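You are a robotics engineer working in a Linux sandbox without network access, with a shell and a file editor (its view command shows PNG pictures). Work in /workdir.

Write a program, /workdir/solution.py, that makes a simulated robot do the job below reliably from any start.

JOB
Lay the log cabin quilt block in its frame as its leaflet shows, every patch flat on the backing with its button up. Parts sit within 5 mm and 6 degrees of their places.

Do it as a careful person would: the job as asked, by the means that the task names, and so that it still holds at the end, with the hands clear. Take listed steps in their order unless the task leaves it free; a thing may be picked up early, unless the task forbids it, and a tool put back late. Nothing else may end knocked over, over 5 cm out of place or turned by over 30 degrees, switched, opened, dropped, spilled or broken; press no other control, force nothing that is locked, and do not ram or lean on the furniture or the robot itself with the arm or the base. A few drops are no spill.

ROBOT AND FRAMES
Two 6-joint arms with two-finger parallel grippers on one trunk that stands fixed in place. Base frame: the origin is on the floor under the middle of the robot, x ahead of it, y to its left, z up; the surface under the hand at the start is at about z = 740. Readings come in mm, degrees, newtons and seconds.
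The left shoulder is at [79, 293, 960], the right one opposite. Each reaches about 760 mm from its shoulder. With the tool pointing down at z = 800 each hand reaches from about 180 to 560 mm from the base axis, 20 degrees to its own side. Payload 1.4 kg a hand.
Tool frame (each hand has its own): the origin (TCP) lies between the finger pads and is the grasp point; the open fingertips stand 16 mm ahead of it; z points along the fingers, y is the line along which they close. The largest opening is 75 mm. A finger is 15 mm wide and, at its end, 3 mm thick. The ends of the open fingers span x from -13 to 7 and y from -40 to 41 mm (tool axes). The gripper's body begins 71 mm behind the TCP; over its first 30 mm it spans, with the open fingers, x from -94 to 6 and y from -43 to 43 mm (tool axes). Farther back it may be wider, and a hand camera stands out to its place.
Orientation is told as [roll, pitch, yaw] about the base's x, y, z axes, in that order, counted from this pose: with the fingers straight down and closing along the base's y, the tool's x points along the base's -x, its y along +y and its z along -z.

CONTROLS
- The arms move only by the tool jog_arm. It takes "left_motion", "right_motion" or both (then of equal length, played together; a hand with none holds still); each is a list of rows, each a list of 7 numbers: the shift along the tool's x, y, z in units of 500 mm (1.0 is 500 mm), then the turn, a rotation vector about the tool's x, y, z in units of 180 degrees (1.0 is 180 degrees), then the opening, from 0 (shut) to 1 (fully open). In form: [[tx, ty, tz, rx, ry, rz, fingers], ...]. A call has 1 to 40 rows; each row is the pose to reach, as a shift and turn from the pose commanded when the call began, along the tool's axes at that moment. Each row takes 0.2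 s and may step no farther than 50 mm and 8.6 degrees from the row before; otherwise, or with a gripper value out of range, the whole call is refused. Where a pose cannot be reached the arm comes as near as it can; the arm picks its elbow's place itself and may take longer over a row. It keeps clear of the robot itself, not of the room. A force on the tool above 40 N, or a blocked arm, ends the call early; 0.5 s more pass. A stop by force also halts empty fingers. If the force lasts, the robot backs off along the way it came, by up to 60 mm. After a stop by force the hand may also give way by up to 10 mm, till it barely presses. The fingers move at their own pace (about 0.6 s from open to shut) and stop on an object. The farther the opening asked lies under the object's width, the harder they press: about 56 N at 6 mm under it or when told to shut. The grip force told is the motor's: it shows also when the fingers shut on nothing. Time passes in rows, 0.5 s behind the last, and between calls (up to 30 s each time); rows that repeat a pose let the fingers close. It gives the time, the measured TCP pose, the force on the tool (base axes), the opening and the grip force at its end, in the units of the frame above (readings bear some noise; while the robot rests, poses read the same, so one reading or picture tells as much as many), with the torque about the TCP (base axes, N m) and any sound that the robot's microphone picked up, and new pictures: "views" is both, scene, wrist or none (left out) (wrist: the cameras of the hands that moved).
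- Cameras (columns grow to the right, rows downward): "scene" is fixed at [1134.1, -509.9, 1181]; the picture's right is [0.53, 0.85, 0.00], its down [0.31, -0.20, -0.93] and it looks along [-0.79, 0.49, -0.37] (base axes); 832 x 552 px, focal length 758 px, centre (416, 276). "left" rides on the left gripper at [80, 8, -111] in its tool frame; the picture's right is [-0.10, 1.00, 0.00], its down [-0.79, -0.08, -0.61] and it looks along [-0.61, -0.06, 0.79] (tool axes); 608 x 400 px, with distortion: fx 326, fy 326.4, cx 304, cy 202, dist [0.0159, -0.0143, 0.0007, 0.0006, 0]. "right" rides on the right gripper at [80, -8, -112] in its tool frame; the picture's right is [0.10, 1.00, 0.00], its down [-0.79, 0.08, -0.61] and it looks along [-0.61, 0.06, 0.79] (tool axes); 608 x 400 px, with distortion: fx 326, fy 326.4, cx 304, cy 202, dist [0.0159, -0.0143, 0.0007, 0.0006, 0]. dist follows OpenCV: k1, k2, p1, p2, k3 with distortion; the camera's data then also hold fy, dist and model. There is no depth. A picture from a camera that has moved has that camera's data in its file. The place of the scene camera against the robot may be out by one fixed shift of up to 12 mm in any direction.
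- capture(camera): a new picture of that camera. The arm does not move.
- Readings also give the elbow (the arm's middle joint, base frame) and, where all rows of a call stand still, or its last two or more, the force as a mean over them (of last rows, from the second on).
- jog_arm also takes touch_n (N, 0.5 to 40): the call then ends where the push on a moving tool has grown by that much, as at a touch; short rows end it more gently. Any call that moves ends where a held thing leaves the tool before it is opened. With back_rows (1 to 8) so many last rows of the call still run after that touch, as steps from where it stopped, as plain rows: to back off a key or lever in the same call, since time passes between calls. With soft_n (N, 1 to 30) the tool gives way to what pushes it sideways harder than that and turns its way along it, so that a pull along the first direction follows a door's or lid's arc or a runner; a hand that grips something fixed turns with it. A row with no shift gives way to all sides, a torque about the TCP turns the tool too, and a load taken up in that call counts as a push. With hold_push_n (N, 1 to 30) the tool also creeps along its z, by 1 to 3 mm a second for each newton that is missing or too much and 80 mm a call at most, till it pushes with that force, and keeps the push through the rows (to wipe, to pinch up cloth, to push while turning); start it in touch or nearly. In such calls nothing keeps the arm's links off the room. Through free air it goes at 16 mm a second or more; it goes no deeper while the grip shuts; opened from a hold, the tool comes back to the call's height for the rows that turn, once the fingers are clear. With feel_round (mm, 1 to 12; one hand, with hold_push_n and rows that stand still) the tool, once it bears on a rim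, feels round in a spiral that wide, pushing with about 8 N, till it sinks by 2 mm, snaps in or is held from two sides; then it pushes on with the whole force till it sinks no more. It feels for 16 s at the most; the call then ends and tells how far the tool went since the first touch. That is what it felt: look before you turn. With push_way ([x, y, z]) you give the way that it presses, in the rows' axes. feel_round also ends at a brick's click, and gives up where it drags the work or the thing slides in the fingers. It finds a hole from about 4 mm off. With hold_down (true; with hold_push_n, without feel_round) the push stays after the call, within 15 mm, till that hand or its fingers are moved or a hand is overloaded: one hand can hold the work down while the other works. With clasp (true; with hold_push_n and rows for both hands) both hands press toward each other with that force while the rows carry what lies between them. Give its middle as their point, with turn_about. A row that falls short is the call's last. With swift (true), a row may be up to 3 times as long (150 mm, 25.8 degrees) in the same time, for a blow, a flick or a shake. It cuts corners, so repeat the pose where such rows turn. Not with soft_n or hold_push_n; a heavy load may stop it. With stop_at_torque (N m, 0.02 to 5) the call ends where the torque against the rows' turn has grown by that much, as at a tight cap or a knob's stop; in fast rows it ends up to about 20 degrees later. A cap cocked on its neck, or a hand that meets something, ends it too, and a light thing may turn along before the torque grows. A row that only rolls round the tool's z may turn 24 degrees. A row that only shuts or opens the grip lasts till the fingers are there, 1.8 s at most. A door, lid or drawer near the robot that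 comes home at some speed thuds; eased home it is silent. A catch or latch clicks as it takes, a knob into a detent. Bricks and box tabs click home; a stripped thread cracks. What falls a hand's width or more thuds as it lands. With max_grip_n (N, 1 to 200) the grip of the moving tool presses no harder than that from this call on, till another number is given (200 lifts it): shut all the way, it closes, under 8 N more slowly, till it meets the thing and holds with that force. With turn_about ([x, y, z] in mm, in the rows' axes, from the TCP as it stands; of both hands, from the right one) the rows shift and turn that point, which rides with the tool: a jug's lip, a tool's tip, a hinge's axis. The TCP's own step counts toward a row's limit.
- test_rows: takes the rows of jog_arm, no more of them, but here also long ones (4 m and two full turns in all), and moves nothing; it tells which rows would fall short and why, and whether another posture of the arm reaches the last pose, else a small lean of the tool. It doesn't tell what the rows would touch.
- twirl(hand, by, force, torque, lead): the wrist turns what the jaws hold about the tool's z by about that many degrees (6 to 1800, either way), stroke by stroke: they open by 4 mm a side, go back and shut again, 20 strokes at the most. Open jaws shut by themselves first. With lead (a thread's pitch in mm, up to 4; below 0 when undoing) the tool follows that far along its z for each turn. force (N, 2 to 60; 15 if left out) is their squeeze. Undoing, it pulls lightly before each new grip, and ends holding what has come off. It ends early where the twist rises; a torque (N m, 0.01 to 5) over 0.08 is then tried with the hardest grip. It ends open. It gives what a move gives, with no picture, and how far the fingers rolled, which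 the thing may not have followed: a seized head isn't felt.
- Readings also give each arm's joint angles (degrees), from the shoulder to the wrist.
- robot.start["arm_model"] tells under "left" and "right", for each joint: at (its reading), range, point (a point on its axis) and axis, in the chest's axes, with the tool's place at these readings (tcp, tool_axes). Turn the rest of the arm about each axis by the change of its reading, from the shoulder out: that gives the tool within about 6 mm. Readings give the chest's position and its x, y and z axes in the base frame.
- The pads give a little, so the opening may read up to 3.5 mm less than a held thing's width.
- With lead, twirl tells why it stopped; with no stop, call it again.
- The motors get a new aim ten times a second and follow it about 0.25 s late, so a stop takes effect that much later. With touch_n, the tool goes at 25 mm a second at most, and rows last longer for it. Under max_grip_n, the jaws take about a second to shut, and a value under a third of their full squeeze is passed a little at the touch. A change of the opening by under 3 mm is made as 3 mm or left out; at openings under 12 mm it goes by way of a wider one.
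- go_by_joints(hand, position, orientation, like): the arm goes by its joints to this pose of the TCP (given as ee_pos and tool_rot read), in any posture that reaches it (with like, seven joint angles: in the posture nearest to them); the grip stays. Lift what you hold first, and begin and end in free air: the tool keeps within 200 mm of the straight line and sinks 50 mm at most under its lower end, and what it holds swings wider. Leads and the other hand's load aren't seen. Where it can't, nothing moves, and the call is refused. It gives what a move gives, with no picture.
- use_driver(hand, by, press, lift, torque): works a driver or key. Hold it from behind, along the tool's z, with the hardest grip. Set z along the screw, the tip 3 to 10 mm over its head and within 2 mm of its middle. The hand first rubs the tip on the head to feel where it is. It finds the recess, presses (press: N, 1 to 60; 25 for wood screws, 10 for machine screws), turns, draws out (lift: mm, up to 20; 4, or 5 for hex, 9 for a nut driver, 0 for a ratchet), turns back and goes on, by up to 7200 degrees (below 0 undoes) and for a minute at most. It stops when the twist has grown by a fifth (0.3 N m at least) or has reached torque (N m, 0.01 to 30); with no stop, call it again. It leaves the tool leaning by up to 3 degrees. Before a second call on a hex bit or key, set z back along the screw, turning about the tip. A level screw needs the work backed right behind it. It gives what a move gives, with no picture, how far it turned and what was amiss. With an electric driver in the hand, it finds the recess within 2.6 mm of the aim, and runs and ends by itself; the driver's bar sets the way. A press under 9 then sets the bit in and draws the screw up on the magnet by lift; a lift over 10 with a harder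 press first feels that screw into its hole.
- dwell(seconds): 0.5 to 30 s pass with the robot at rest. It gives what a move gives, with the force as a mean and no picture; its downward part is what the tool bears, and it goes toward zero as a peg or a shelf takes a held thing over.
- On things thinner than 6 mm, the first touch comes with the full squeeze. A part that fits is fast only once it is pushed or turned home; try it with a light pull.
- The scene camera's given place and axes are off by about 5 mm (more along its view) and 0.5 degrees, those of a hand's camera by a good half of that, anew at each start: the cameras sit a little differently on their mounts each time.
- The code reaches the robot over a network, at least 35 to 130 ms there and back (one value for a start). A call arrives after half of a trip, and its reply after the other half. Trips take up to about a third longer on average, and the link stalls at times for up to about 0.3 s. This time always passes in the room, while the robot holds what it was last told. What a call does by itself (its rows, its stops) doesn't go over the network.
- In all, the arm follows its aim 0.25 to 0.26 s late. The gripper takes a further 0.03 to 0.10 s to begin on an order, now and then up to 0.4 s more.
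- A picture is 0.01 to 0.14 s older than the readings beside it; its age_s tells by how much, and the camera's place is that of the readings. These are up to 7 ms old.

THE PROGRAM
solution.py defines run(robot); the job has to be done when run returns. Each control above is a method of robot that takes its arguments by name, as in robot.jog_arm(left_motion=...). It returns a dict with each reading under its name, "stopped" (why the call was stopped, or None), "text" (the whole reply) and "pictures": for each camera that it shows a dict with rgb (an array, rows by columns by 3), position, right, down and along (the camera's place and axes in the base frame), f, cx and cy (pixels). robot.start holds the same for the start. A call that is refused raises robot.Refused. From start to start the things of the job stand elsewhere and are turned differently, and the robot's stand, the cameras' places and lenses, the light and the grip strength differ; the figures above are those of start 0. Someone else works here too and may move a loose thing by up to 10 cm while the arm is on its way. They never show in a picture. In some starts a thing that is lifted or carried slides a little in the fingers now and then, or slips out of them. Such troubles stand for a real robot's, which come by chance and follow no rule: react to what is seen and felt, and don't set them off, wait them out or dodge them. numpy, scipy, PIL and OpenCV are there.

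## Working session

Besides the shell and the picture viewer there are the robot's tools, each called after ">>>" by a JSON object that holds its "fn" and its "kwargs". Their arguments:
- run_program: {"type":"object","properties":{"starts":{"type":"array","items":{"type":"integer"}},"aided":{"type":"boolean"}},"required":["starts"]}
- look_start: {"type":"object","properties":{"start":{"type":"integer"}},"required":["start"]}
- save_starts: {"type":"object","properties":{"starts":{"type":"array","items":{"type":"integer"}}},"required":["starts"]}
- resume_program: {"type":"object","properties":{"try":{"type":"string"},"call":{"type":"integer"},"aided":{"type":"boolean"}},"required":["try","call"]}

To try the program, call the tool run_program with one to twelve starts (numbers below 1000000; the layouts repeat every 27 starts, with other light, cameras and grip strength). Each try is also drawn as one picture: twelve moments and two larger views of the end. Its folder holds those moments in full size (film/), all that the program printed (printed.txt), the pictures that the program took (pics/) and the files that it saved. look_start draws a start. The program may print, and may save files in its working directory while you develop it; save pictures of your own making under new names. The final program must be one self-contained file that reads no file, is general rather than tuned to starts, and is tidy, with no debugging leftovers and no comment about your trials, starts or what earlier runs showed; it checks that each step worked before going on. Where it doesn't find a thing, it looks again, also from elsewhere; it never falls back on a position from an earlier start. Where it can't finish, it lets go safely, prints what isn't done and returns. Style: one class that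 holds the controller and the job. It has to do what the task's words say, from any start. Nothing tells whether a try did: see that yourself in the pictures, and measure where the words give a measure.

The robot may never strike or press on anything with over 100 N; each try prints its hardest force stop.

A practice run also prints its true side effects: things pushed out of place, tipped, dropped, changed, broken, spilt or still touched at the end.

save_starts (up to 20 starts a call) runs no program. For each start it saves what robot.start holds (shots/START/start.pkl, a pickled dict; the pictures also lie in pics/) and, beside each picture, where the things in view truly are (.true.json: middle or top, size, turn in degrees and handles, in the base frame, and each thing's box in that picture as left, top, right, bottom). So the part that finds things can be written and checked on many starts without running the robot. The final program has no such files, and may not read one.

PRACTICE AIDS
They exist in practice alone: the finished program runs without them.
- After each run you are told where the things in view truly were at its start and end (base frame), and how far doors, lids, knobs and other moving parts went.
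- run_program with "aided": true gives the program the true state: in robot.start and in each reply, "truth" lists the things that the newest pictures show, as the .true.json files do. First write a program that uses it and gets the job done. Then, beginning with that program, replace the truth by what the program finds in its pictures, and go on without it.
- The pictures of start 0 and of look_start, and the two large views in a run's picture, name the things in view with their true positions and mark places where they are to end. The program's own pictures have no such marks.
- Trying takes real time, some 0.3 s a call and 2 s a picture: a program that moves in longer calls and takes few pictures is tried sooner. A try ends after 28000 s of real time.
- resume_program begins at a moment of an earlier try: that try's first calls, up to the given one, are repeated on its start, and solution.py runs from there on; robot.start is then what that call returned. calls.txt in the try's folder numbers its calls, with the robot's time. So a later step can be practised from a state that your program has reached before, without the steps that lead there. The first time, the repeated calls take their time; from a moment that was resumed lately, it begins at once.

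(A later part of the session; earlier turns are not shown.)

```bash
cd /workdir; cat dev/part1.py
```

```text
"""Lay the log cabin quilt block in its frame.

The hand cameras find each patch by its print and the frame by its rim. The frame is drawn within reach, and the
patches are carried by their buttons and laid in the leaflet's order, each one checked before the next.

Poses are 4 x 4 matrices in mm. A patch's origin is the middle of its top face, with x along its length. The frame's
origin is the middle of its backing.
"""
import base64
from functools import partial
from types import SimpleNamespace as Record

import cv2
import numpy as np
from numpy.linalg import inv, norm
from scipy.spatial.transform import Rotation

# The block in the leaflet's order: name, length, column, row and turn of each patch.
BLOCK = [("red", 30, 0, 0, 0), ("yellow", 30, 0, 1, 0), ("white", 60, 1, 0.5, 90), ("teal", 60, 0.5, -1, 0),
         ("blue", 90, -1, 0, 90), ("pink", 90, 0, 2, 0), ("cream", 120, 2, 0.5, 90), ("green", 120, 0.5, -2, 0),
         ("purple", 150, -2, 0, 90)]
TABLE = 740.0
PITCH, WIDTH, THICK = 30.0, 29.5, 13.0
BUTTON_RADIUS, BUTTON_HEIGHT = 7.3, 13.0
BACKING, RIM_TOP, RIM_IN, RIM_OUT = 8.2, 9.7, 75.5, 89.5
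WOOD, LINEN = np.array([1.0, 0.73, 0.47]) * 0.7, np.array([1.0, 0.95, 0.8])
LEAFLET_HALF, LEAFLET_DEPTH, LEAFLET_HEIGHT, LEAFLET_SLOPE = 212.0, 193.0, 265.0, np.radians(60)

# Outline of the two shut fingers as a hand camera sees it, in tool axes.
FINGERS = np.array([
    [(-42.7, -2.1, -29.8), (-4.7, 0.0, 11.1), (8.5, -1.4, 16.3), (6.3, -8.3, -11.9), (6.2, -24.2, -49.3),
     (6.3, -24.3, -59.9)],
    [(-43.6, 0.7, -28.3), (-6.6, -1.6, 14.6), (7.3, -0.4, 18.8), (7.4, 5.6, -12.7), (8.5, 21.6, -52.9),
     (9.0, 19.9, -59.2)]])
# The least doubt that one picture leaves about a pose, in mm and degrees.
BLUR, SQUARE_BLUR = np.array([0.15, 0.15, 0.5, 0.3, 0.3, 0.1]), np.array([0.3, 0.3, 2.5, 2.0, 2.0, 0.8])
LENS_GAIN, LENS_SHIFT = 1.01, (-0.5, 1.8)
# Balls that enclose the hand: middle in tool axes, and radius.
HAND_BALLS = np.array([(0, 0, 0, 18), (-12, 18, -30, 24), (-12, -18, -30, 24), (-15, 44, -62, 26), (-15, -44, -62, 26),
                       (-70, 38, -74, 32), (-70, -38, -74, 32), (-44, 0, -135, 42), (-44, 0, -190, 50),
                       (-44, 0, -240, 45), (35, 0, -125, 22), (88, 0, -120, 22)], float)
# The plate that carries the arms: its front, its middle below the shoulders and half its height; the shoulders' radius.
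PLATE_FRONT, PLATE_DROP, PLATE_HALF, SHOULDER = 108.0, 127.0, 30.0, 60.0
UPPER_ARM, FOREARM, WRIST_LINK, WRIST = 264.0, 252.2, 73.8, (-44.0, 0.0, -166.6)
FULL_OPENING, BUTTON_OPENING = 75.0, 24.0
HOVER, PRESS, CARRYING_HEIGHT = 54.0, 5.0, TABLE + 84
# How far a hand that comes down stays outside and above its command.
TRAIL_OUT, TRAIL_UP = 1.0, 3.0
MAP_CORNER, MAP_CELL, MAP_SHAPE = np.array([100.0, -600.0]), 4.0, (300, 200)


def planar(x=0.0, y=0.0, z=0.0, yaw=0.0):
    """The level pose at this place, turned by yaw degrees."""
    cos, sin = np.cos(np.radians(yaw)), np.sin(np.radians(yaw))
    return np.array([[cos, -sin, 0, x], [sin, cos, 0, y], [0, 0, 1, z], [0, 0, 0, 1.0]])


def rigid(rotation, place):
    """The poses with these rotation matrices and places."""
    pose = np.zeros(np.broadcast_shapes(np.shape(rotation)[:-2], np.shape(place)[:-1]) + (4, 4))
    pose[..., :3, :3], pose[..., :3, 3], pose[..., 3, 3] = rotation, place, 1
    return pose


def twist(step):
    """The pose for a shift in mm followed by a rotation vector in degrees."""
    return rigid(Rotation.from_rotvec(step[3:], degrees=True).as_matrix(), step[:3])


def untwist(pose):
    return np.r_[pose[:3, 3], Rotation.from_matrix(pose[:3, :3]).as_rotvec(degrees=True)]


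def carry(pose, points):
    return np.asarray(points) @ pose[:3, :3].T + pose[:3, 3]


def heading(pose):
    return np.degrees(np.arctan2(pose[1, 0], pose[0, 0]))


def wrap(angle, period=360.0):
    return (angle + period / 2) % period - period / 2


def level(pose, z):
    return planar(pose[0, 3], pose[1, 3], z, heading(pose))


def raised(pose, height):
    return planar(z=height) @ pose


def over(poses, height):
    """The tool poses this high above these; near the trunk they also draw away from it."""
    away = np.maximum(225 - poses[..., 0, 3], 0) * max(height - 18, 0) / (HOVER - 18)
    return rigid(poses[..., :3, :3], poses[..., :3, 3] + np.multiply.outer(away, (1, 0, 0)) + (0, 0, height))


def tool_poses(places, yaws, tilts):
    """Tool poses whose fingers point down, lean away from their camera by tilt and are turned by yaw."""
    yaws, tilts = np.broadcast_arrays(yaws, tilts)
    angles = np.column_stack([0 * yaws.ravel(), -tilts.ravel(), yaws.ravel()])
    turns = Rotation.from_euler("xyz", angles, degrees=True).as_matrix().reshape(yaws.shape + (3, 3))
    return rigid(turns * (-1, 1, -1), places)


def gap(pose, other):
    """How far two poses are apart, in mm and in degrees."""
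    step = untwist(inv(pose) @ other)
    return norm(step[:3]), norm(step[3:])


def corners(half_x, half_y, z=0.0):
    return np.array([(half_x, half_y, z), (-half_x, half_y, z), (-half_x, -half_y, z), (half_x, -half_y, z)])


def lattice(half_x, half_y, step=1.0):
    """Points that cover a rectangle about the origin like the pixels of a picture."""
    x, y = np.meshgrid(np.arange(step / 2 - half_x, half_x, step), np.arange(step / 2 - half_y, half_y, step))
    return np.dstack([x, y, 0 * x])


def blur(image, sigma, seen=None):
    """A Gaussian blur, over the seen pixels alone where they are given."""
    if seen is None:
        return cv2.GaussianBlur(image, (0, 0), sigma)
    return blur(image * seen[..., None], sigma) / (blur(seen, sigma)[..., None] + 1e-4)


def contrast(image, seen, sigma, wide=4):
    """The pattern of a picture, freed from its lighting."""
    mean = blur(image, wide, seen)
    return (blur(image, sigma, seen) - mean) / (mean.mean(2, keepdims=True) + 0.1) * seen[..., None]


def chroma(rgb):
    logs = np.log(np.maximum(rgb, 0) + 0.05)
    return logs - logs.mean(-1, keepdims=True)


def decode(text):
    data = np.frombuffer(base64.b64decode(text), np.uint8)
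    return cv2.imdecode(data, cv2.IMREAD_COLOR)[..., ::-1].astype(np.float32)


class QuiltLayer:
    """The controller of the two arms and the job that they do."""

    def __init__(self, robot):
        self.robot = robot
        self.hands = [self.make_hand(name, side) for name, side in (("right", -1), ("left", 1))]
        prints, ends = decode(PRINTS) / 136, np.cumsum([entry[1] for entry in BLOCK])
        self.patches = [
            Record(name=name, length=length, half=(length - PITCH + WIDTH) / 2, print=prints[:, end - length:end],
                   period=90 if length == PITCH else 180, cell=planar(column * PITCH, row * PITCH, THICK, turn),
                   blur=SQUARE_BLUR if length == PITCH else BLUR, pose=None, seen=None, in_frame=None)
            for (name, length, column, row, turn), end in zip(BLOCK, ends)]
        self.frame = Record(name="frame", period=90, blur=BLUR, pose=None, seen=None)
        self.leaflet_face = decode(LEAFLET).mean(2)
        self.leaflet = None
        self.lost = None
        self.daring = 0.0
        self.bare = np.zeros(MAP_SHAPE, np.uint8)

    def make_hand(self, name, side):
        start = self.robot.start
        hand = Record(name=name, side=side, base=np.array(start["chest position"]) + (60, 300 * side, 0),
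                      error=np.zeros(3), doubt=np.diag([5.0, 2.5, 2.5]) ** 2, white=np.ones(3), load=None,
                      grip=None, origin=None, looked=None, parked=False, refused=[])
        self.read(hand, start)
        hand.command, hand.asked = hand.reading, hand.opening
        hand.mount = inv(hand.reading) @ self.camera_pose(start["pictures"][name])
        return hand

    @staticmethod
    def read(hand, reply):
        turn = Rotation.from_euler("xyz", reply[hand.name + "_tool_rot"], degrees=True).as_matrix()
        hand.reading = rigid(turn * (-1, 1, -1), reply[hand.name + "_ee_pos"])
        hand.opening = reply[hand.name + "_opening"]

    # ---- Cameras

    @staticmethod
    def camera_pose(picture):
        axes = np.column_stack([picture["right"], picture["down"], picture["along"]])
        return rigid(Rotation.from_matrix(axes).as_matrix(), picture["position"])

    @staticmethod
    def arm_axes(hand, pose):
        """The level axes along and across the plane in which the arm stands for this tool pose."""
        wrist = carry(pose, WRIST) - hand.base
        return planar(yaw=np.degrees(np.arctan2(wrist[1], wrist[0])))[:3, :2]

    def corrected(self, hand, pose, sign=1):
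        """The true tool pose for a reading, or with sign -1 the reading for a true pose.

        The hand's error holds its height and its two leans. Place and heading are taken as read.
        """
        lean = Rotation.from_rotvec(self.arm_axes(hand, pose) @ hand.error[1:] * sign, degrees=True)
        return rigid(lean.as_matrix() @ pose[:3, :3], pose[:3, 3] + (0, 0, sign * hand.error[0]))

    def true_pose(self, hand):
        return self.corrected(hand, hand.reading)

    def make_view(self, picture, hand=None):
        focal = np.array([picture["f"], picture.get("fy", picture["f"])], float)
        view = Record(hand=hand, raw=picture["rgb"], focal=focal, centre=np.array([picture["cx"], picture["cy"]], float),
                      dist=picture.get("dist", np.zeros(5)), camera=self.camera_pose(picture))
        if hand:
            view.focal, view.centre = view.focal * LENS_GAIN, view.centre + LENS_SHIFT
            view.reading, view.opening = hand.reading, hand.opening
        return self.develop(view)

    def develop(self, view):
        """Place the view's camera, blank the gripper and scale the colours so that the table is white."""
        hand, rgb = view.hand, blur(view.raw.astype(np.float32), 0.7)
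        view.free = np.ones(rgb.shape[:2], np.uint8)
        if hand:
            view.camera = self.corrected(hand, view.reading) @ hand.mount
            for outline in self.project(view, self.finger_outline(view.opening), hand.mount):
                closed = np.vstack([outline, (outline[-1, 0], len(rgb)), (outline[0, 0], len(rgb))])
                cv2.fillPoly(view.free, [np.int32(closed)], 0)
            view.free[303:, 85:525] = 0
            view.free = cv2.erode(view.free, np.ones((7, 7), np.uint8))
            rgb /= hand.white
        view.rgb = rgb / (np.median(rgb[::4, ::4, 1][view.free[::4, ::4] > 0]) + 1)
        return view

    @staticmethod
    def finger_outline(opening):
        return FINGERS + np.array([-0.5, 0.5])[:, None, None] * (0, opening, 0)

    @staticmethod
    def project(view, points, camera=None):
        local = carry(inv(view.camera if camera is None else camera), points)
        depth = np.maximum(local[..., 2], 1)
        x, y = local[..., 0] / depth, local[..., 1] / depth
        k1, k2, p1, p2 = view.dist[:4]
        square = np.minimum(x * x + y * y, 2)
        gain = 1 + square * (k1 + k2 * square) + 2 * np.clip(p1 * y + p2 * x, -0.1, 0.1)
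        return np.stack([x * gain + p2 * square, y * gain + p1 * square], -1) * view.focal + view.centre

    @staticmethod
    def lookup(image, pixels):
        return cv2.remap(image, np.clip(pixels, -9, 9999).astype(np.float32), None, cv2.INTER_LINEAR)

    def sample(self, view, points, free=None):
        """The colours at a grid of points, and which of the points the view shows."""
        pixels = self.project(view, points)
        seen = self.lookup((view.free if free is None else free) * np.uint8(255), pixels) > 250
        return self.lookup(view.rgb, pixels), seen.astype(np.float32)

    def without(self, view, hidden, margin=2.0):
        """The view's free pixels less the outlines of these (patch, pose) pairs."""
        free = view.free.copy()
        for patch, pose in hidden:
            half_x, half_y = patch.half + margin, WIDTH / 2 + margin
            box = carry(pose, np.vstack([corners(half_x, half_y), corners(half_x, half_y, -THICK)]))
            if carry(inv(view.camera), box)[:, 2].min() > 20:
                cv2.fillConvexPoly(free, cv2.convexHull(np.int32(self.project(view, box))), 0)
        return free

    def edge_offsets(self, field, pixels, normals, radius):
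        """How far along each normal the field falls most steeply, and how steeply."""
        steps = np.arange(-radius - 1, radius + 1.01, 0.25)
        profile = self.lookup(field, pixels[:, None] + steps[:, None] * normals[:, None])
        fall = -cv2.GaussianBlur(np.gradient(profile, 0.25, axis=1), (9, 1), 2)[:, 3:-3]
        best = fall.argmax(1)
        return steps[3:-3][best], fall.max(1) * (best > 0) * (best < fall.shape[1] - 1)

    def calibrate(self, hand, views):
        """Find the camera's colour cast from the table, and its true place on the gripper from the fingers."""
        ground = carry(planar(420, -70, TABLE), lattice(220, 220, 8))
        colours = [self.lookup(view.raw, self.project(view, ground))[self.sample(view, ground)[1] > 0] for view in views]
        white = np.median(np.vstack(colours), 0)
        hand.white = np.float32(white / white[1])
        fields = [-np.log(blur(view.raw.max(2).astype(np.float32), 0.8) + 10) for view in views]
        share, nudges = np.linspace(0.12, 0.88, 8)[:, None], [twist(step) for step in np.eye(6) * 0.01]
        spread, change = np.array([2, 2, 3, 0.25, 0.25, 0.25]), np.zeros(6)
        for radius in (22, 14, 8, 5, 3, 3, 3):
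            mount, rows, misses = hand.mount @ twist(change), [], []
            for view, field in zip(views, fields):
                outline = self.finger_outline(view.opening)
                points = (outline[:, :-1, None] * (1 - share) + outline[:, 1:, None] * share).reshape(-1, 3)
                along = np.diff(self.project(view, outline, mount), axis=1) * np.array([-1, 1])[:, None, None]
                normals = np.repeat((along[..., ::-1] * (1, -1) / norm(along, axis=2, keepdims=True)), 8, 1)
                normals, pixels = normals.reshape(-1, 2), self.project(view, points, mount)
                miss, fall = self.edge_offsets(field, pixels, normals, radius)
                slopes = [((self.project(view, points, mount @ nudge) - pixels) * normals).sum(1) for nudge in nudges]
                rows.append(np.column_stack(slopes)[fall > 0.08] / 0.01)
                misses.append(miss[fall > 0.08])
            rows, misses, step = np.vstack(rows), np.concatenate(misses), np.zeros(6)
            for _ in range(6):
                weighed = rows.T / np.hypot(1, (misses - rows @ step) / 0.7) / len(views)
                step = np.linalg.solve(weighed @ rows + np.diag(spread ** -2), weighed @ misses - change / spread ** 2)
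            change += step
        hand.mount = hand.mount @ twist(change)

    # ---- Measuring poses

    @staticmethod
    def appearance(patch, eye, alone):
        """How the patch looks from eye, drawn in the plane of its top, and which of that drawing can be trusted."""
        margin = 14
        points = lattice(patch.length / 2 + margin, PITCH / 2 + margin)[..., :2]
< truncated lines 307-374 >
...] * len(along)
                sides += [side % 2] * len(along)
        points, outs, sides = np.array(points), np.array(outs), np.array(sides)
        pixels = self.project(view, carry(item.pose, points))
        flow = np.dstack([self.project(view, carry(item.pose, points + step)) - pixels for step in np.eye(3)])
        along = np.einsum("nij,nj->ni", flow, np.cross((0, 0, 1), outs))
        normals = along[:, ::-1] * (1, -1) / (norm(along, axis=1, keepdims=True) + 1e-9)
        normals *= np.sign(np.einsum("ni,nij,nj->n", normals, flow, outs))[:, None]
        radius = max(2.5, 3 * coarseness)
        ends = pixels[:, None] + np.array([-radius - 1, 0, radius + 1])[:, None] * normals[:, None]
        shown = self.lookup(item.free * np.uint8(255), ends).min(1) > 250
        # Hue alone tells the rim's outline from the shade on its walls; the plain colours then place it exactly.
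        red, _, blue = np.moveaxis(view.rgb, -1, 0)
        field = np.minimum((red - blue) / (red + blue + 0.05), 0.3) if coarseness > 1.5 else red - 1.25 * blue
        misses, fall = self.edge_offsets(field, pixels, normals, radius)
        used = shown & (fall > (0.02 if coarseness > 1.5 else 0.03))
        close = used & (abs(misses) < 2)
        item.share = min(1.0, min((close & (sides == side)).sum() for side in (0, 1)) / 24)
        item.score = close.sum() / max(shown.sum(), 1)
        shifts = np.einsum("ni,nij->nj", normals, flow)
        weights = used / np.hypot(1.5, misses * 2 / coarseness)
        return np.hstack([shifts, np.radians(np.cross(points, shifts))]) * weights[:, None], misses * weights

    def fit(self, view, items, schedule):
        """Adjust the items' poses together with the hand's height and lean; gives the latter's change and doubt."""
        hand, size = view.hand, 3 + 6 * len(items)
        tool = view.camera @ inv(hand.mount)
        axes, change = self.arm_axes(hand, tool), np.zeros(3)
        trial = Record(**vars(view))
        for coarseness in schedule:
            matrix, vector = np.zeros((size, size)), np.zeros(size)
            matrix[:3, :3] = inv(hand.doubt)
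            vector[:3] = -matrix[:3, :3] @ change
            for index, item in enumerate(items):
                evidence = self.rim_evidence if item.thing is self.frame else self.print_evidence
                slopes, misses = evidence(trial, item, coarseness)
                damping = inv(np.eye(6) + slopes.T @ slopes * item.thing.blur ** 2)
                own, link = slice(3 + 6 * index, 9 + 6 * index), np.zeros((6, size))
                link[:, own] = np.eye(6)
                if item.thing is not hand.load:
                    arm = np.radians(np.cross(axes.T, item.pose[:3, 3] - tool[:3, 3])).T
                    link[:3, :3] = -item.pose[:3, :3].T @ np.column_stack([(0, 0, 1), arm])
                    link[3:, 1:3] = -item.pose[:3, :3].T @ axes
                matrix += link.T @ damping @ slopes.T @ slopes @ link
                vector += link.T @ damping @ slopes.T @ misses
                matrix[own, own] += np.diag(item.spread ** -2)
                vector[own] -= untwist(inv(item.prior) @ item.pose) / item.spread ** 2
            step = np.linalg.solve(matrix, vector)
            change += step[:3]
            lean = twist(np.r_[0, 0, change[0], axes @ change[1:]])
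            trial.camera = planar(*tool[:3, 3]) @ lean @ planar(*-tool[:3, 3]) @ view.camera
            for item, move in zip(items, step[3:].reshape(-1, 6)):
                item.pose = item.pose @ twist(move)
        for item in items:
            item.in_camera = inv(trial.camera) @ item.pose
        return change, inv(matrix)[:3, :3]

    @staticmethod
    def make_item(thing, pose, free, alone=True, spread=(8, 8, 0.2, 0.1, 0.1, 8)):
        return Record(thing=thing, pose=pose, prior=pose, free=free, alone=alone, spread=np.array(spread, float),
                      score=0.0, share=0.0)

    # ---- Finding things

    def match_patch(self, view, patch, guess, free, reach, steps, alone=True):
        """The score and pose of the patch's best match within reach mm and so many steps of turn from the guess."""
        model, area, _ = self.appearance(patch, carry(inv(guess), view.camera[:3, 3]), alone)
        turns = np.arange(-steps, steps + 1) * 250 / patch.length
        return self.match(view, guess, free, model, area, partial(self.pattern, patch), reach, turns)

    def match_block(self, view, free, reach):
        """The score and pose at which the colours of the frame and of the patches in it match the view best."""
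        def colours(image, seen, sigma):
            return chroma(blur(image, 2 * sigma, seen)) * seen[..., None]

        guess, half = raised(self.frame.pose, THICK), 104
        eye, points = carry(inv(guess), view.camera[:3, 3]), lattice(half, half)[..., :2]
        top, inside, outside = (abs(points + (points - eye[:2]) * depth / eye[2]).max(2)
                                for depth in (THICK - RIM_TOP, THICK, THICK + BACKING))
        model = np.ones((2 * half, 2 * half, 3), np.float32)
        model[np.minimum(top, outside) < RIM_OUT] = WOOD
        model[np.maximum(top, inside) < RIM_IN] = LINEN
        for patch in self.in_frame():
            outline = np.int32(self.footprint(patch, patch.in_frame) + half)
            cv2.fillConvexPoly(model, outline, patch.print.mean((0, 1)).tolist())
        area = np.float32(np.minimum(top, outside) < RIM_OUT + 8)
        score, pose = self.match(view, guess, free, model, area, colours, reach, np.arange(-3, 4) * reach / 15)
        return score, raised(pose, -THICK)

    def match(self, view, guess, free, model, area, describe, reach, turns):
        """Slide and turn a drawing over the view, comparing what describe makes of both; gives score and pose."""
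        wanted = describe(model, area, 1.3)
        power = (wanted ** 2).sum(2)
        best = (0.0, guess)
        half_x, half_y = area.shape[1] / 2 + reach, area.shape[0] / 2 + reach
        pad = int(half_x * np.sin(np.radians(turns[-1])) + 1)
        image, seen = self.sample(view, carry(guess, lattice(half_x + pad, half_y + pad)), free)
        if seen.sum() < 0.25 * area.sum():
            return best
        found = np.dstack([describe(image, seen, 1.0), seen])
        detour = 0.03 * (lattice(reach + 0.5, reach + 0.5) ** 2).sum(2) / reach ** 2
        for turn in turns:
            rotation = cv2.getRotationMatrix2D((half_x + pad - 0.5, half_y + pad - 0.5), turn, 1)
            turned = cv2.warpAffine(found, rotation - [[0, 0, pad]] * 2, (int(2 * half_x), int(2 * half_y)))
            pattern, shown = np.ascontiguousarray(turned[..., :3]), np.ascontiguousarray(turned[..., 3])
            agree, energy, visible = (cv2.matchTemplate(*pair, cv2.TM_CCORR) for pair in (
                (pattern, wanted), ((pattern ** 2).sum(2), area), (shown, power)))
            scores = agree / np.sqrt(abs(energy * visible) + 1) * np.clip(visible / power.sum(), 0, 1) ** 0.1
            scores = scores * (visible > 0.2 * power.sum()) - detour
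            scores = cv2.resize(scores, None, fx=3, fy=3, interpolation=cv2.INTER_CUBIC)
            y, x = (np.array(np.unravel_index(scores.argmax(), scores.shape)) - 1) / 3 - reach
            if scores.max() > best[0]:
                best = (scores.max(), guess @ planar(yaw=turn) @ planar(x, y))
        return best

    def overhead(self, view, z):
        """The ground about the camera's aim seen from above at 3 mm a pixel: place, colour, pattern and cover."""
        aim = view.camera[:3, 3] + view.camera[:3, 2] * 170
        half = 3 * int(np.clip(1.3 * (view.camera[2, 3] - z), 210, 360) / 3)
        points = carry(planar(aim[0], aim[1], z), lattice(half, half))
        image, seen = self.sample(view, points)
        energy = (contrast(image, seen, 0.8, 2) ** 2).mean(2)
        image, energy, seen = (cv2.resize(layer, None, fx=1 / 3, fy=1 / 3, interpolation=cv2.INTER_AREA)
                               for layer in (image, energy, seen))
        return Record(points=points[1::3, 1::3], image=image, energy=energy, seen=np.float32(seen > 0.99))

    @staticmethod
    def box_peaks(ground, likeness, shape, turns, count):
        """The best poses for a shape, which gives the inside and the surroundings for points in its own axes."""
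        scores = []
        for turn in turns:
            kernels = shape(carry(planar(yaw=-turn), lattice(145.5, 145.5, 3)))
            x, y, width, height = cv2.boundingRect(np.uint8(kernels[1]))
            (like, shown), (near, around) = (
                [cv2.filter2D(layer, -1, np.float32(kernel[y:y + height, x:x + width] / kernel.sum()),
                              borderType=cv2.BORDER_CONSTANT) for layer in (likeness * ground.seen, ground.seen)]
                for kernel in kernels)
            scores.append((like / (shown + 0.15) - near / (around + 0.15)) * (shown > 0.25))
        best, which, peaks = np.max(scores, 0), np.argmax(scores, 0), []
        least = max(0.12, 0.5 * best.max())
        for _ in range(count):
            row, column = np.unravel_index(best.argmax(), best.shape)
            if best[row, column] > least:
                peaks.append(planar(*ground.points[row, column], turns[which[row, column]]))
            cv2.circle(best, (int(column), int(row)), 12, 0, -1)
        return peaks

    def patch_guesses(self, ground, patch):
        """Places where there is patterned cloth of the patch's colour."""
        def shape(points):
            outside = np.maximum(abs(points[..., 0]) - patch.half, abs(points[..., 1]) - WIDTH / 2)
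            return outside < 0, (outside > 6) & (outside < 14)

        shades = chroma(blur(patch.print[2:-2, 2:-2], 4)).reshape(-1, 3)
        colour = shades.mean(0)
        scatter = 1.5 * np.cov(shades.T) + np.eye(3) * (0.07 + 0.2 * norm(colour)) ** 2
        off = chroma(blur(ground.image, 1.3, ground.seen)) - colour
        tint = np.exp(-(off @ inv(scatter) * off).sum(2) / 2)
        pattern = np.clip(np.sqrt(blur(ground.energy, 0.6)) / 0.035 - 0.35 + 2.5 * norm(colour), 0, 1)
        turns = np.arange(0, patch.period, max(12, 1350 // patch.length))
        peaks = self.box_peaks(ground, np.float32(tint * pattern), shape, turns, 3)
        return [level(peak, TABLE + THICK) for peak in peaks]

    def frame_guesses(self, ground):
        """Places where there is a square ring of wood."""
        def shape(points):
            off = abs(abs(points[..., :2]).max(2) - (RIM_IN + RIM_OUT) / 2)
            return off < 6, (off > 14) & (off < 20)

        tint = norm(chroma(ground.image) - chroma(WOOD / WOOD[0]), axis=2) / 0.25
        peaks = self.box_peaks(ground, np.float32(np.exp(-tint ** 2 / 2)), shape, np.arange(0, 90, 4), 2)
        return [level(peak, TABLE + BACKING) for peak in peaks]

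    def confirm(self, view, item):
        """Fit one item by itself; gives it back if the picture bears it out."""
        change, _ = self.fit(view, [item], (4, 3, 2, 1.5, 1, 1) if item.thing is self.frame else (3, 2, 1, 1))
        item.prior, item.pose = level(item.pose, item.prior[2, 3]), view.camera @ item.in_camera
        plausible = change @ inv(view.hand.doubt + np.diag([4, 1, 1])) @ change < 16
        return item if item.score > 0.7 and item.share > 0.25 and plausible else None

    def search_patch(self, view, patch, free, guesses, reach=14):
        """The patch, if it lies near one of the guesses with its button in view; its print may face either way."""
        def alone(pose):
            return self.floor_under(pose) == TABLE

        def best_match(poses, reach, steps):
            return max((self.match_patch(view, patch, pose @ planar(yaw=flip), free, reach, steps, alone(pose))
                        for pose in poses for flip in range(0, 360, patch.period)),
                       key=lambda match: match[0], default=(0, None))

        score, pose = best_match(guesses, reach, 6)
        if score < 0.35:
            return None
        item = self.make_item(patch, pose, free, alone(pose))
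        self.confirm(view, item)
        # A repeating print also fits a period off; with turn and scale known, outline and button decide.
        item.pose = best_match([item.pose], max(14, patch.length // 2), 0)[1]
        item.prior = level(item.pose, item.prior[2, 3])
        button_shows = self.sample(view, carry(item.pose, lattice(8, 8, 4)), free)[1].mean() > 0.7
        return item if button_shows and self.confirm(view, item) and item.share > 0.55 else None

    def leaflet_scores(self, view, spots, cell):
        """How well the leaflet's face matches at these (x, y, yaw) of its lower edge, drawn in cells of this size."""
        face = cv2.resize(self.leaflet_face, (416 // cell, 304 // cell), interpolation=cv2.INTER_AREA)
        across, up = np.meshgrid(*((np.arange(count) + 0.5) * size / count
                                   for count, size in zip(face.shape[::-1], (416, 304))))
        flat = (across - 208 + 1j * up * np.cos(LEAFLET_SLOPE)).ravel() * np.exp(1j * np.radians(spots[:, 2:]))
        points = np.dstack([flat.real + spots[:, :1], flat.imag + spots[:, 1:2],
                            0 * flat.real + TABLE + up.ravel() * np.sin(LEAFLET_SLOPE)])
        soft = Record(**{**vars(view), "rgb": np.log(blur(view.rgb.mean(2), 0.3 * cell) + 0.1)})
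        grey, seen = (layer.reshape(-1, *face.shape) for layer in self.sample(soft, points))
        sums = 0
        for axis, both in ((1, seen[:, 1:] * seen[:, :-1]), (2, seen[:, :, 1:] * seen[:, :, :-1])):
            found, wanted = np.diff(grey, axis=axis) * both, np.diff(np.log(face), axis=axis - 1) * both
            sums = sums + np.sum([found * wanted, found ** 2, wanted ** 2], axis=(2, 3))
        return sums[0] / np.sqrt((sums[1] + 0.02) * (sums[2] + 0.02)) * seen.mean((1, 2)) ** 0.3

    def search_leaflet(self, view, near=None):
        """The leaflet's best (x, y, yaw) in this view, and its score."""
        if near is None:
            spots = np.mgrid[200:1001:28, -500:601:28, 0:360:15].reshape(3, -1).T.astype(float)
            to_camera = view.camera[:2, 3] - spots[:, :2]
            front = to_camera[:, 0] * np.sin(np.radians(spots[:, 2])) - to_camera[:, 1] * np.cos(np.radians(spots[:, 2]))
            spots = spots[front > -60]
            scores = np.concatenate([self.leaflet_scores(view, part, 32) for part in np.array_split(spots, 8)])
            spots = spots[np.argsort(-scores)[:150]]
        else:
            spots = np.tile(near, (60, 1))
        chance = np.random.default_rng(0)
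        for spread, cell, keep in ((14, 16, 40), (8, 16, 20), (5, 8, 10), (3, 8, 10), (1.5, 8, 1)):
            jitter = chance.normal(size=(10,) + spots.shape) * (1, 1, 0.4) * spread
            spots = np.vstack([spots, *(spots + jitter)])
            scores = self.leaflet_scores(view, spots, cell)
            spots = spots[np.argsort(-scores)[:keep]]
        return spots[0], scores.max()
```

```bash
cd /workdir; sed -n 300,378p dev/part1.py
```

```text
    # ---- Measuring poses

    @staticmethod
    def appearance(patch, eye, alone):
        """How the patch looks from eye, drawn in the plane of its top, and which of that drawing can be trusted."""
        margin = 14
        points = lattice(patch.length / 2 + margin, PITCH / 2 + margin)[..., :2]
        slant = (points - eye[:2]) / max(eye[2], 30)
        layers = [(np.array([patch.half, WIDTH / 2]) - abs(points + slant * depth)).min(2)
                  for depth in (0, 1, 4, 8, THICK - 1)]
        solid = np.max(layers[1:], 0) - 0.15
        top = np.minimum(layers[0], solid)
        button = BUTTON_RADIUS - np.min([norm(points - slant * height, axis=2)
                                         for height in np.linspace(0, BUTTON_HEIGHT - 4, 5)], 0)
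        image = np.ones(points.shape[:2] + (3,))
        face = cv2.copyMakeBorder(patch.print, *[margin] * 4, cv2.BORDER_REPLICATE)
        for depth, colour in ((solid, patch.print.mean((0, 1)) * 0.7), (top, face),
                              (button, 0.85 * patch.print[15, patch.length // 2])):
            image += np.clip(depth + 0.5, 0, 1)[..., None] * (colour - image)
        if patch.length > PITCH:
            area = solid > -4 if alone else top > 1
        elif alone:
            area = (solid > -4) & ((top > 0) | (solid < 1.5))
        else:
            area = (top > 0) | ((top > -2.5) & (solid < top + 0.3))
        return np.float32(image), np.float32(area), np.float32(button < -1.5)

    @staticmethod
    def pattern(patch, image, seen, sigma):
        """What is compared of a patch. The squares show little print, so their hue counts, free of all shade."""
        if patch.length > PITCH:
            return contrast(image, seen, sigma)
        own, hue = (colour / (colour.sum(-1, keepdims=True) + 1e-3) - 1 / 3
                    for colour in (np.median(patch.print, (0, 1)), image))
        likeness = (hue @ own - norm(np.cross(hue, own), axis=2)) / (own @ own)
        likeness = np.float32(np.clip(likeness, 0, 1.3))[..., None].repeat(3, 2)
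        return (blur(likeness, sigma, seen) - blur(likeness, 4, seen)) * seen[..., None]

    def print_evidence(self, view, item, coarseness):
        """The slopes and misses that tell how the patch must move for its print to match the picture."""
        patch, eye = item.thing, carry(inv(item.pose), view.camera[:3, 3])
        model, area, plain = self.appearance(patch, eye, item.alone and patch.length == PITCH)
        points = lattice(area.shape[1] / 2, area.shape[0] / 2)
        image, seen = self.sample(view, carry(item.pose, points), item.free)
        seen *= area * plain
        inner = cv2.erode(seen, np.ones((3, 3), np.uint8)) > 0
        item.share, item.score = seen.sum() / (area * plain).sum(), 0.0
        if inner.sum() < 60:
            return np.zeros((0, 6)), np.zeros(0)
        sigma, pixel = 0.4 * coarseness + 0.3, norm(eye) / view.focal[0]
        found = self.pattern(patch, image, seen, sigma)
        wanted = self.pattern(patch, model, seen, np.hypot(sigma, 0.9 * pixel))
        agree, power = (found * wanted).sum(), (wanted ** 2).sum()
        tint = norm(chroma(image[inner].mean(0)) - chroma(model[inner].mean(0)))
        doubt = tint - 0.2 if patch.length > PITCH else 0.7 - agree / power
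        item.score = agree / np.sqrt(power * (found ** 2).sum() + 1e-9) - max(0, doubt)
        gain, rays = max(agree / power, 0.3), (points[inner] - eye)[:, None]
        down, right = (-gain * slope[inner] for slope in np.gradient(wanted, axis=(0, 1)))
        shifts = np.dstack([right, down, -(right * rays[..., 0] + down * rays[..., 1]) / rays[..., 2]])
        slopes = np.dstack([shifts, np.radians(np.cross(points[inner][:, None], shifts))])
        misses = (found - gain * wanted)[inner]
        size = (misses ** 2).mean(1, keepdims=True)
        weights = 1 / np.sqrt(15 * (size + 2 * size.mean()) / 3 + 1e-6)
        return (slopes * weights[..., None]).reshape(-1, 6), (misses * weights).ravel()

    def rim_evidence(self, view, item, coarseness):
        """The slopes and misses that tell how the frame must move for its rim to match the picture."""
        eye, points, outs, sides = carry(inv(item.pose), view.camera[:3, 3]), [], [], []
        for side in range(4):
            turn = planar(yaw=90 * side)
            for half, sign, foot in ((RIM_OUT, 1, -BACKING), (RIM_IN, -1, 0)):
                wall_shows = sign * (eye @ turn[:3, 0] - half) > 0
                along = np.arange(6 - half, half - 5, 4.0)
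                points += [carry(turn, (half, y, foot if wall_shows else RIM_TOP)) for y in along]
                outs += [sign * turn[:3, 0]] * len(along)
                sides += [side % 2] * len(along)
        points, outs, sides = np.array(points), np.array(outs), np.array(sides)
        pixels = self.project(view, carry(item.pose, points))
        flow = np.dstack([self.project(view, carry(item.pose, points + step)) - pixels for step in np.eye(3)])
```

```bash
cd /workdir; cat dev/part2.py
```

```text
    # ---- Keeping the map

    @staticmethod
    def uncertainty(view, sighting):
        """How far in mm a thing may seem to have moved since the sighting, a (hand, reading) pair."""
        if sighting is None or sighting[0] is not view.hand:
            return 30.0
        distance, angle = gap(sighting[1], view.reading)
        return min(30.0, 3 + 0.08 * distance + 0.15 * angle)

    def in_view(self, view, patch, pose, free):
        eye = view.camera[:3, 3] - pose[:3, 3]
        near = norm(eye) < 330 and (patch.length > PITCH or patch.in_frame is None or norm(eye[:2]) < 0.8 * eye[2])
        return near and self.sample(view, carry(pose, lattice(patch.half, WIDTH / 2, 5)), free)[1].mean() > 0.3

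    def track_load(self, view):
        """Measure how the carried patch sits in the fingers."""
        hand, patch = view.hand, view.hand.load
        tool = view.camera @ inv(hand.mount)
        spread = (2, 2, 2, 4, 4, 4) if patch.length > PITCH else (2, 2, 0.5, 0.5, 0.5, 1.5)
        guess = tool @ hand.grip
        for _ in range(2):
            item = self.make_item(patch, guess, view.free, spread=spread)
            self.fit(view, [item], (3, 2, 1.5, 1, 1))
            if item.score > 0.7 and gap(tool @ hand.grip, item.pose)[0] < 8:
                hand.grip = hand.mount @ item.in_camera
                return True
            guess = self.match_patch(view, patch, guess, view.free, 4, 5)[1]
        return False

    def in_frame(self):
        return [patch for patch in self.patches if patch.in_frame is not None]

    def track_frame(self, view, free, wanted):
        """The frame's pose in this view, if it shows, and its rim, if enough of that shows to be measured."""
        def measure(pose):
            beside = free & self.without(view, [(patch, pose @ patch.in_frame) for patch in self.in_frame()], 2.5)
            return self.confirm(view, self.make_item(self.frame, pose, beside))

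        frame, rough, rim = self.frame, None, None
        if frame.pose is not None and norm((view.camera - frame.pose)[:3, 3]) < 400:
            score, pose = self.match_block(view, free, max(8, int(self.uncertainty(view, frame.seen))))
            rough, rim = (pose, measure(pose)) if score > 0.7 else (None, None)
        if wanted and rough is None:
            guesses = self.frame_guesses(self.overhead(view, TABLE + BACKING))
            if frame.pose is not None:
                turns = [90 * round((heading(frame.pose) - heading(guess)) / 90) for guess in guesses]
                guesses = [guess @ planar(yaw=turn) for guess, turn in zip(guesses, turns)] + [frame.pose]
            rim = max(filter(None, map(measure, guesses)), key=lambda item: item.score * item.share, default=None)
        return rim.pose if rim else rough, rim

    def frame_from(self, anchors):
        """The frame's pose as the patches that lie in it give it."""
        inside, outside = (np.concatenate([self.footprint(item.thing, pose(item)) for item in anchors]) @ (1, 1j)
                           for pose in (lambda item: item.thing.in_frame, lambda item: item.pose))
        turn = np.angle(np.vdot(inside - inside.mean(), outside - outside.mean()))
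        place = outside.mean() - inside.mean() * np.exp(1j * turn)
        return planar(place.real, place.imag, TABLE + BACKING, np.degrees(turn))

    def track_patch(self, view, patch, guess, free, reach, alone):
        score, pose = self.match_patch(view, patch, guess, free, int(reach), 2, alone)
        item = self.make_item(patch, pose, free, alone)
        item.prior = level(pose, patch.pose[2, 3])
        return self.confirm(view, item) if score > 0.3 else None

    def observe(self, view, wanted=()):
        """Bring the map up to date from a view, searching all of it for the wanted things; gives the things seen."""
        hand, frame = view.hand, self.frame
        drift = (self.uncertainty(view, hand.looked) - 2) / 28
        hand.doubt = hand.doubt + np.diag(np.array([3.5, 0.8, 0.8]) ** 2) * drift
        self.develop(view)
        seen, free, items, anchors, ground = [], view.free, [], [], None
        if hand.load:
            seen += [hand.load] * self.track_load(view)
            free = self.without(view, [(hand.load, view.camera @ inv(hand.mount) @ hand.grip)])
        block, rim = self.track_frame(view, free, any(thing is frame or thing.in_frame is not None for thing in wanted))
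        for patch in self.patches:
            item, reach = None, self.uncertainty(view, patch.seen)
            if patch is hand.load:
                continue
            if patch.in_frame is not None:
                if block is not None and self.in_view(view, patch, block @ patch.in_frame, free):
                    item = self.track_patch(view, patch, block @ patch.in_frame, free, 7, False)
                    anchors += [item] if item and patch.length > PITCH else []
            elif patch.pose is not None and self.in_view(view, patch, patch.pose, free):
                item = self.track_patch(view, patch, patch.pose, free, reach, True) if reach < 9 else None
                item = item or self.search_patch(view, patch, free, [patch.pose], max(int(reach), 12))
            if not item and any(thing is patch for thing in wanted):
                ground = ground or self.overhead(view, TABLE + THICK / 2)
                guesses = [raised(guess, self.floor_under(guess) - TABLE) for guess in self.patch_guesses(ground, patch)]
                item = self.search_patch(view, patch, free, guesses)
            items += [item] if item else []
        # Under a carried patch little of the rim shows, and the strips already laid are the better guide.
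        rims = [rim] if rim and not (hand.load and anchors) else []
        if items or rims:
            change, hand.doubt = self.fit(view, items + rims, (1.5, 1, 1))
            hand.error = hand.error + change
            self.develop(view)
        hand.looked = (hand, view.reading)
        if block is not None:
            pose = rim.pose if rims else self.frame_from(anchors) if anchors else block
            self.record(frame, level(pose, TABLE + BACKING), hand.looked)
        for item in items:
            self.record(item.thing, level(item.pose, item.prior[2, 3]), hand.looked)
        return seen + [item.thing for item in items] + [frame] * bool(rims or (hand.load and anchors))

    def floor_under(self, pose):
        """The height of what a patch at this place lies on."""
        inside = self.frame.pose is not None and abs((inv(self.frame.pose) @ pose)[:2, 3]).max() < RIM_IN
        return TABLE + BACKING * inside

    def record(self, thing, pose, sighting):
        """Note a thing's pose. Patches in the frame go with it; a print seen turned round is turned in the record."""
        if thing is self.frame:
            for patch in self.in_frame():
                patch.pose = pose @ patch.in_frame
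        else:
            if thing.pose is not None:
                turn = thing.period * round((heading(thing.pose) - heading(pose)) / thing.period)
                pose, thing.print = pose @ planar(yaw=turn), np.ascontiguousarray(np.rot90(thing.print, turn // 90))
            thing.in_frame = inv(self.frame.pose) @ pose if self.floor_under(pose) > TABLE else None
        thing.pose, thing.seen = pose, sighting

    def map_table(self, view):
        """Add the bare table that this view shows to the map."""
        rows, columns = np.indices(MAP_SHAPE)
        points = np.dstack([MAP_CORNER + np.dstack([columns, rows]) * MAP_CELL, np.full(MAP_SHAPE, TABLE)])
        image, seen = self.sample(view, points)
        plain = (norm(chroma(image), axis=2) < 0.09) & (image[..., 1] > 0.35) & (seen > 0)
        plain &= norm(points - view.camera[:3, 3], axis=2) < 520
        self.bare |= cv2.morphologyEx(np.uint8(plain), cv2.MORPH_OPEN, np.ones((3, 3), np.uint8))

    def footprint(self, thing, pose=None, margin=0.0):
        half_x, half_y = (RIM_OUT, RIM_OUT) if thing is self.frame else (thing.half, WIDTH / 2)
        return carry(thing.pose if pose is None else pose, corners(half_x + margin, half_y + margin))[:, :2]

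    @staticmethod
    def paint(image, outline, value):
        cells = np.int32(np.round((outline - MAP_CORNER) / MAP_CELL))
        return cv2.fillConvexPoly(image, cv2.convexHull(cells), value)

    @staticmethod
    def overlap(outline, other):
        hulls = [cv2.convexHull(np.float32(points)) for points in (outline, other)]
        return cv2.intersectConvexConvex(*hulls)[0] > 0

    def open_table(self):
        """The map of where things may be put or drawn, were the patches and the frame not there."""
        table = cv2.erode(cv2.morphologyEx(self.bare, cv2.MORPH_CLOSE, np.ones((5, 5), np.uint8)), np.ones((9, 9), np.uint8))
        if self.leaflet is not None:
            base = carry(self.leaflet @ planar(y=LEAFLET_DEPTH / 2), corners(LEAFLET_HALF + 25, LEAFLET_DEPTH / 2 + 25))
            self.paint(table, base[:, :2], 0)
        return table

    # ---- Moving

    def slack(self, hand, poses):
        """How far, roughly in mm, each tool pose is from a joint's end and from touching the leaflet or the trunk."""
        side, down = poses[..., :3, 0], poses[..., :3, 2]
        wrist = poses[..., :3, :3] @ WRIST + poses[..., :3, 3] - hand.base
        radius = norm(wrist[..., :2], axis=-1)
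        out, up = wrist * (1, 1, 0) / radius[..., None], np.array([0, 0, 1.0])
        pitch = np.arctan2((down * out).sum(-1), down[..., 2]) % (2 * np.pi)
        far, high = radius - 20 - WRIST_LINK * np.sin(pitch), wrist[..., 2] - WRIST_LINK * np.cos(pitch)
        span = np.hypot(far, high)
        bend = np.arccos(np.clip((span ** 2 - UPPER_ARM ** 2 - FOREARM ** 2) / (2 * UPPER_ARM * FOREARM), -1, 1))
        lift = np.arctan2(far, high) - np.arctan2(FOREARM * np.sin(bend), UPPER_ARM + FOREARM * np.cos(bend))
        unrolled = np.cos(pitch)[..., None] * out - np.sin(pitch)[..., None] * up
        roll = np.arctan2((np.cross(unrolled, side) * down).sum(-1), (unrolled * side).sum(-1))
        joints = np.min([513 - span, radius - 90, 3 * (158 - np.degrees(bend)), 2 * (117 - abs(np.degrees(roll))),
                         4 * (87.5 - abs(np.degrees(pitch - lift - bend) - 13.8))], 0)

        balls = HAND_BALLS
        if hand.load:
            ends = carry(hand.grip, [(sign * (hand.load.half - 12), 0, -6) for sign in (-1, 1)])
            balls = np.vstack([balls, np.column_stack([ends, (16, 16)])])
        balls, radii = np.einsum("...ij,nj->...ni", poses[..., :3, :3], balls[:, :3]) + poses[..., None, :3, 3], balls[:, 3]
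        x, y, z = np.moveaxis(balls - hand.base, -1, 0)
        plate = np.hypot(np.maximum(x - PLATE_FRONT, 0), np.maximum(abs(z + PLATE_DROP) - PLATE_HALF, 0))
        shoulder = norm([x, y, np.minimum(z + 60, 0)], axis=0) - SHOULDER
        limits = [joints, (np.minimum(plate, shoulder) - radii).min(-1) + self.daring / 2]
        for pose in hand.refused:
            limits.append(norm((poses - pose)[..., :3, :] * (50, 50, 50, 1), axis=(-2, -1)) - 15)
        if self.leaflet is not None:
            elbow = hand.base + (20 + UPPER_ARM * np.sin(lift))[..., None] * out + UPPER_ARM * np.cos(lift)[..., None] * up
            forearm = balls[..., 9:10, :] + (elbow[..., None, :] - balls[..., 9:10, :]) * [[0.25], [0.5], [0.75], [1]]
            x, y, z = np.moveaxis(carry(inv(self.leaflet), np.concatenate([balls, forearm], -2)), -1, 0)
            face = z * np.cos(LEAFLET_SLOPE) - y * np.sin(LEAFLET_SLOPE)
            section = np.max([face, y - LEAFLET_DEPTH, z - LEAFLET_HEIGHT, 0 * x], 0)
            distances = np.hypot(section, np.maximum(abs(x) - LEAFLET_HALF, 0)) - np.r_[radii, 42, 42, 42, 50]
            limits.append(distances.min(-1) - 15 + self.daring)
        return np.min(limits, 0)

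    @staticmethod
    def line(hand, start, end, stride=28.0):
        """Tool poses from start (left out) to end, a row apart, turning the way that the wrist can."""
        angles = []
        for pose in (start, end):
            euler = Rotation.from_matrix(pose[:3, :3] * (-1, 1, -1)).as_euler("xyz", degrees=True)
            bearing = np.degrees(np.arctan2(pose[1, 3] - hand.base[1], pose[0, 3] - hand.base[0]))
            angles.append(np.r_[euler[:2], bearing + wrap(euler[2] - bearing)])
        shift, turn = end[:3, 3] - start[:3, 3], angles[1] - angles[0]
        count = int(max(norm(shift) / stride, norm(turn) / min(6.0, stride / 2))) + 1
        shares = np.arange(1, count + 1)[:, None] / count
        turns = Rotation.from_euler("xyz", angles[0] + shares * turn, degrees=True).as_matrix()
        return rigid(turns * (-1, 1, -1), start[:3, 3] + shares * shift)

    def jog(self, hand, poses, opening=None, **options):
        """Command these poses, one a row; raises if the arm is stopped or falls short."""
        hand.asked = hand.asked if opening is None else opening
        poses, reply = list(poses), None
        while poses:
            rows, lag = [], gap(hand.command, hand.reading)[0]
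            for pose in poses[:40]:
                step = untwist(inv(hand.command) @ pose)
                if rows and norm(step[3:]) > 120:
                    break
                rows.append([*map(float, step[:3] / 500), *map(float, step[3:] / 180), min(hand.asked / FULL_OPENING, 1.0)])
            reply = self.robot.jog_arm(**{hand.name + "_motion": rows}, **options)
            hand.command, poses = poses[len(rows) - 1], poses[len(rows):]
            self.read(hand, reply)
            if reply["stopped"] or "out of reach" in reply["text"]:
                hand.refused.append(hand.command)
                hand.command = hand.reading
                raise RuntimeError(f"the {hand.name} arm fell short ({reply['stopped'] or 'out of reach'})")
            if gap(hand.command, hand.reading)[0] > 28 and gap(hand.command, hand.reading)[0] > lag + 2:
                raise RuntimeError(f"the {hand.name} arm is held back")
        return reply

    def set_fingers(self, hand, opening):
        self.jog(hand, [hand.command] * 4, opening)

    def snapshot(self, hand):
        return self.make_view(self.jog(hand, [hand.command], views="wrist")["pictures"][hand.name], hand)

    def look(self, hand, *wanted):
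        """Take a picture and update the map; tells whether all the wanted things were seen."""
        seen = self.observe(self.snapshot(hand), [thing for thing in wanted if thing is not hand.load])
        return all(any(thing is other for other in seen) for thing in wanted)

    def travel(self, hand, goal, opening=None):
        """Take the hand to a pose in free air, up first and round the leaflet where need be."""
        for other in self.hands:
            if other is not hand and not other.parked:
                self.park(other)
        self.route(hand, self.corrected(hand, goal, -1), opening)

    def route(self, hand, goal, opening=None):
        start = hand.command
        clear = CARRYING_HEIGHT - hand.error[0]
        first, last = (raised(pose, max(0, clear - pose[2, 3])) for pose in (start, goal))
        bearings = np.radians(np.array([-15, 15, 40, 65]) * -hand.side)
        tiers = [(clear + 10, 0)] if hand.load else [(clear + 10, 0), (930, 5), (1080, 35)]
        stops = [tool_poses((hand.base[0] + radius * np.cos(bearing), hand.base[1] + radius * np.sin(bearing), z),
                            np.degrees(bearing), tilt)
                 for z, tilt in tiers for radius in (280, 380) for bearing in bearings]
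        above = raised(first, max(0, last[2, 3] - first[2, 3]))
        least = min(12, self.slack(hand, np.array([first, last])).min() - 3)
        for detours in ([[], [above]] + [[stop] for stop in stops], [[a, b] for a in stops for b in stops]):
            routes = []
            for detour in detours:
                points = [first, *detour, last]
                legs = [self.line(hand, a, b) for a, b in zip(points, points[1:])]
                if self.slack(hand, np.concatenate(legs)).min() >= least:
                    routes.append(legs)
            if routes:
                break
        else:
            raise RuntimeError(f"there is no free way for the {hand.name} hand")
        legs = [self.line(hand, start, first, 16), [first], *min(routes, key=lambda legs: sum(len(leg) + 2 for leg in legs)),
                self.line(hand, last, goal, 16)]
        hand.parked = False
        self.jog(hand, [pose for leg in legs for pose in (*leg, leg[-1])], opening)

    def park(self, hand):
        """Put the hand high up at its own side, out of the other one's way."""
        self.route(hand, tool_poses(hand.base + (300, 40 * hand.side, 130), 8.0 * hand.side, 35.0))
        hand.parked = True

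    def settle(self, hand, goal):
        """Bring the hand exactly to a nearby pose: a tremble that dies away frees the joints from their friction."""
        aim = self.corrected(hand, goal, -1)
        axes = np.column_stack([self.arm_axes(hand, aim), (0, 0, 1)])
        phases = np.arange(20)[:, None] * 2 * np.pi / 5 + (0, 1, -np.pi / 2)
        tremble = np.cos(phases) * (2.5, 2.5, 5) * np.linspace(0.95, 0, 20)[:, None]
        self.jog(hand, [*self.line(hand, hand.command, aim, 10), *rigid(aim[:3, :3], aim[:3, 3] + tremble @ axes.T)])

    def lower(self, hand, goals, stride):
        """Lead the hand down through these poses, allowing for how it trails; it gives way to what it meets."""
        poses = [hand.command]
        for goal in goals:
            trail = self.arm_axes(hand, goal)[:, 0] * TRAIL_OUT + (0, 0, TRAIL_UP)
            poses += list(self.line(hand, poses[-1], planar(*-trail) @ self.corrected(hand, goal, -1), stride))
            poses.append(poses[-1])
        self.jog(hand, poses[1:])

    def strain(self, hand, poses, margin):
        """A cost for tool poses that grows as they near their limits, and is endless within the margin."""
        slack = self.slack(hand, poses)
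        return np.where(slack > margin, np.exp(-np.maximum(slack, 0) / 25), np.inf)

    def view_from(self, hand, point, height, turn=0.0):
        """A tool pose whose camera has this point of the table in its clear field, from that height."""
        bearing = np.degrees(np.arctan2(point[1] - hand.base[1], point[0] - hand.base[0]))
        yaws, tilts = (grid.ravel() for grid in np.meshgrid(np.arange(-120, 121, 10), np.arange(-25, 41, 5)))
        poses = tool_poses(np.zeros(3), bearing + yaws, tilts)
        rays = poses[:, :3, :3] @ (-0.47, 0, 0.88)
        poses[:, :3, 3] = (*point[:2], TABLE) + rays * height / rays[:, 2:] - poses[:, :3, :3] @ hand.mount[:3, 3]
        costs = self.strain(hand, poses, 12) + ((tilts + 15) / 30) ** 2 + ((yaws - turn) / 70) ** 2
        costs[poses[:, 2, 3] < CARRYING_HEIGHT] = np.inf
        return poses[costs.argmin()] if np.isfinite(costs.min()) else None
```

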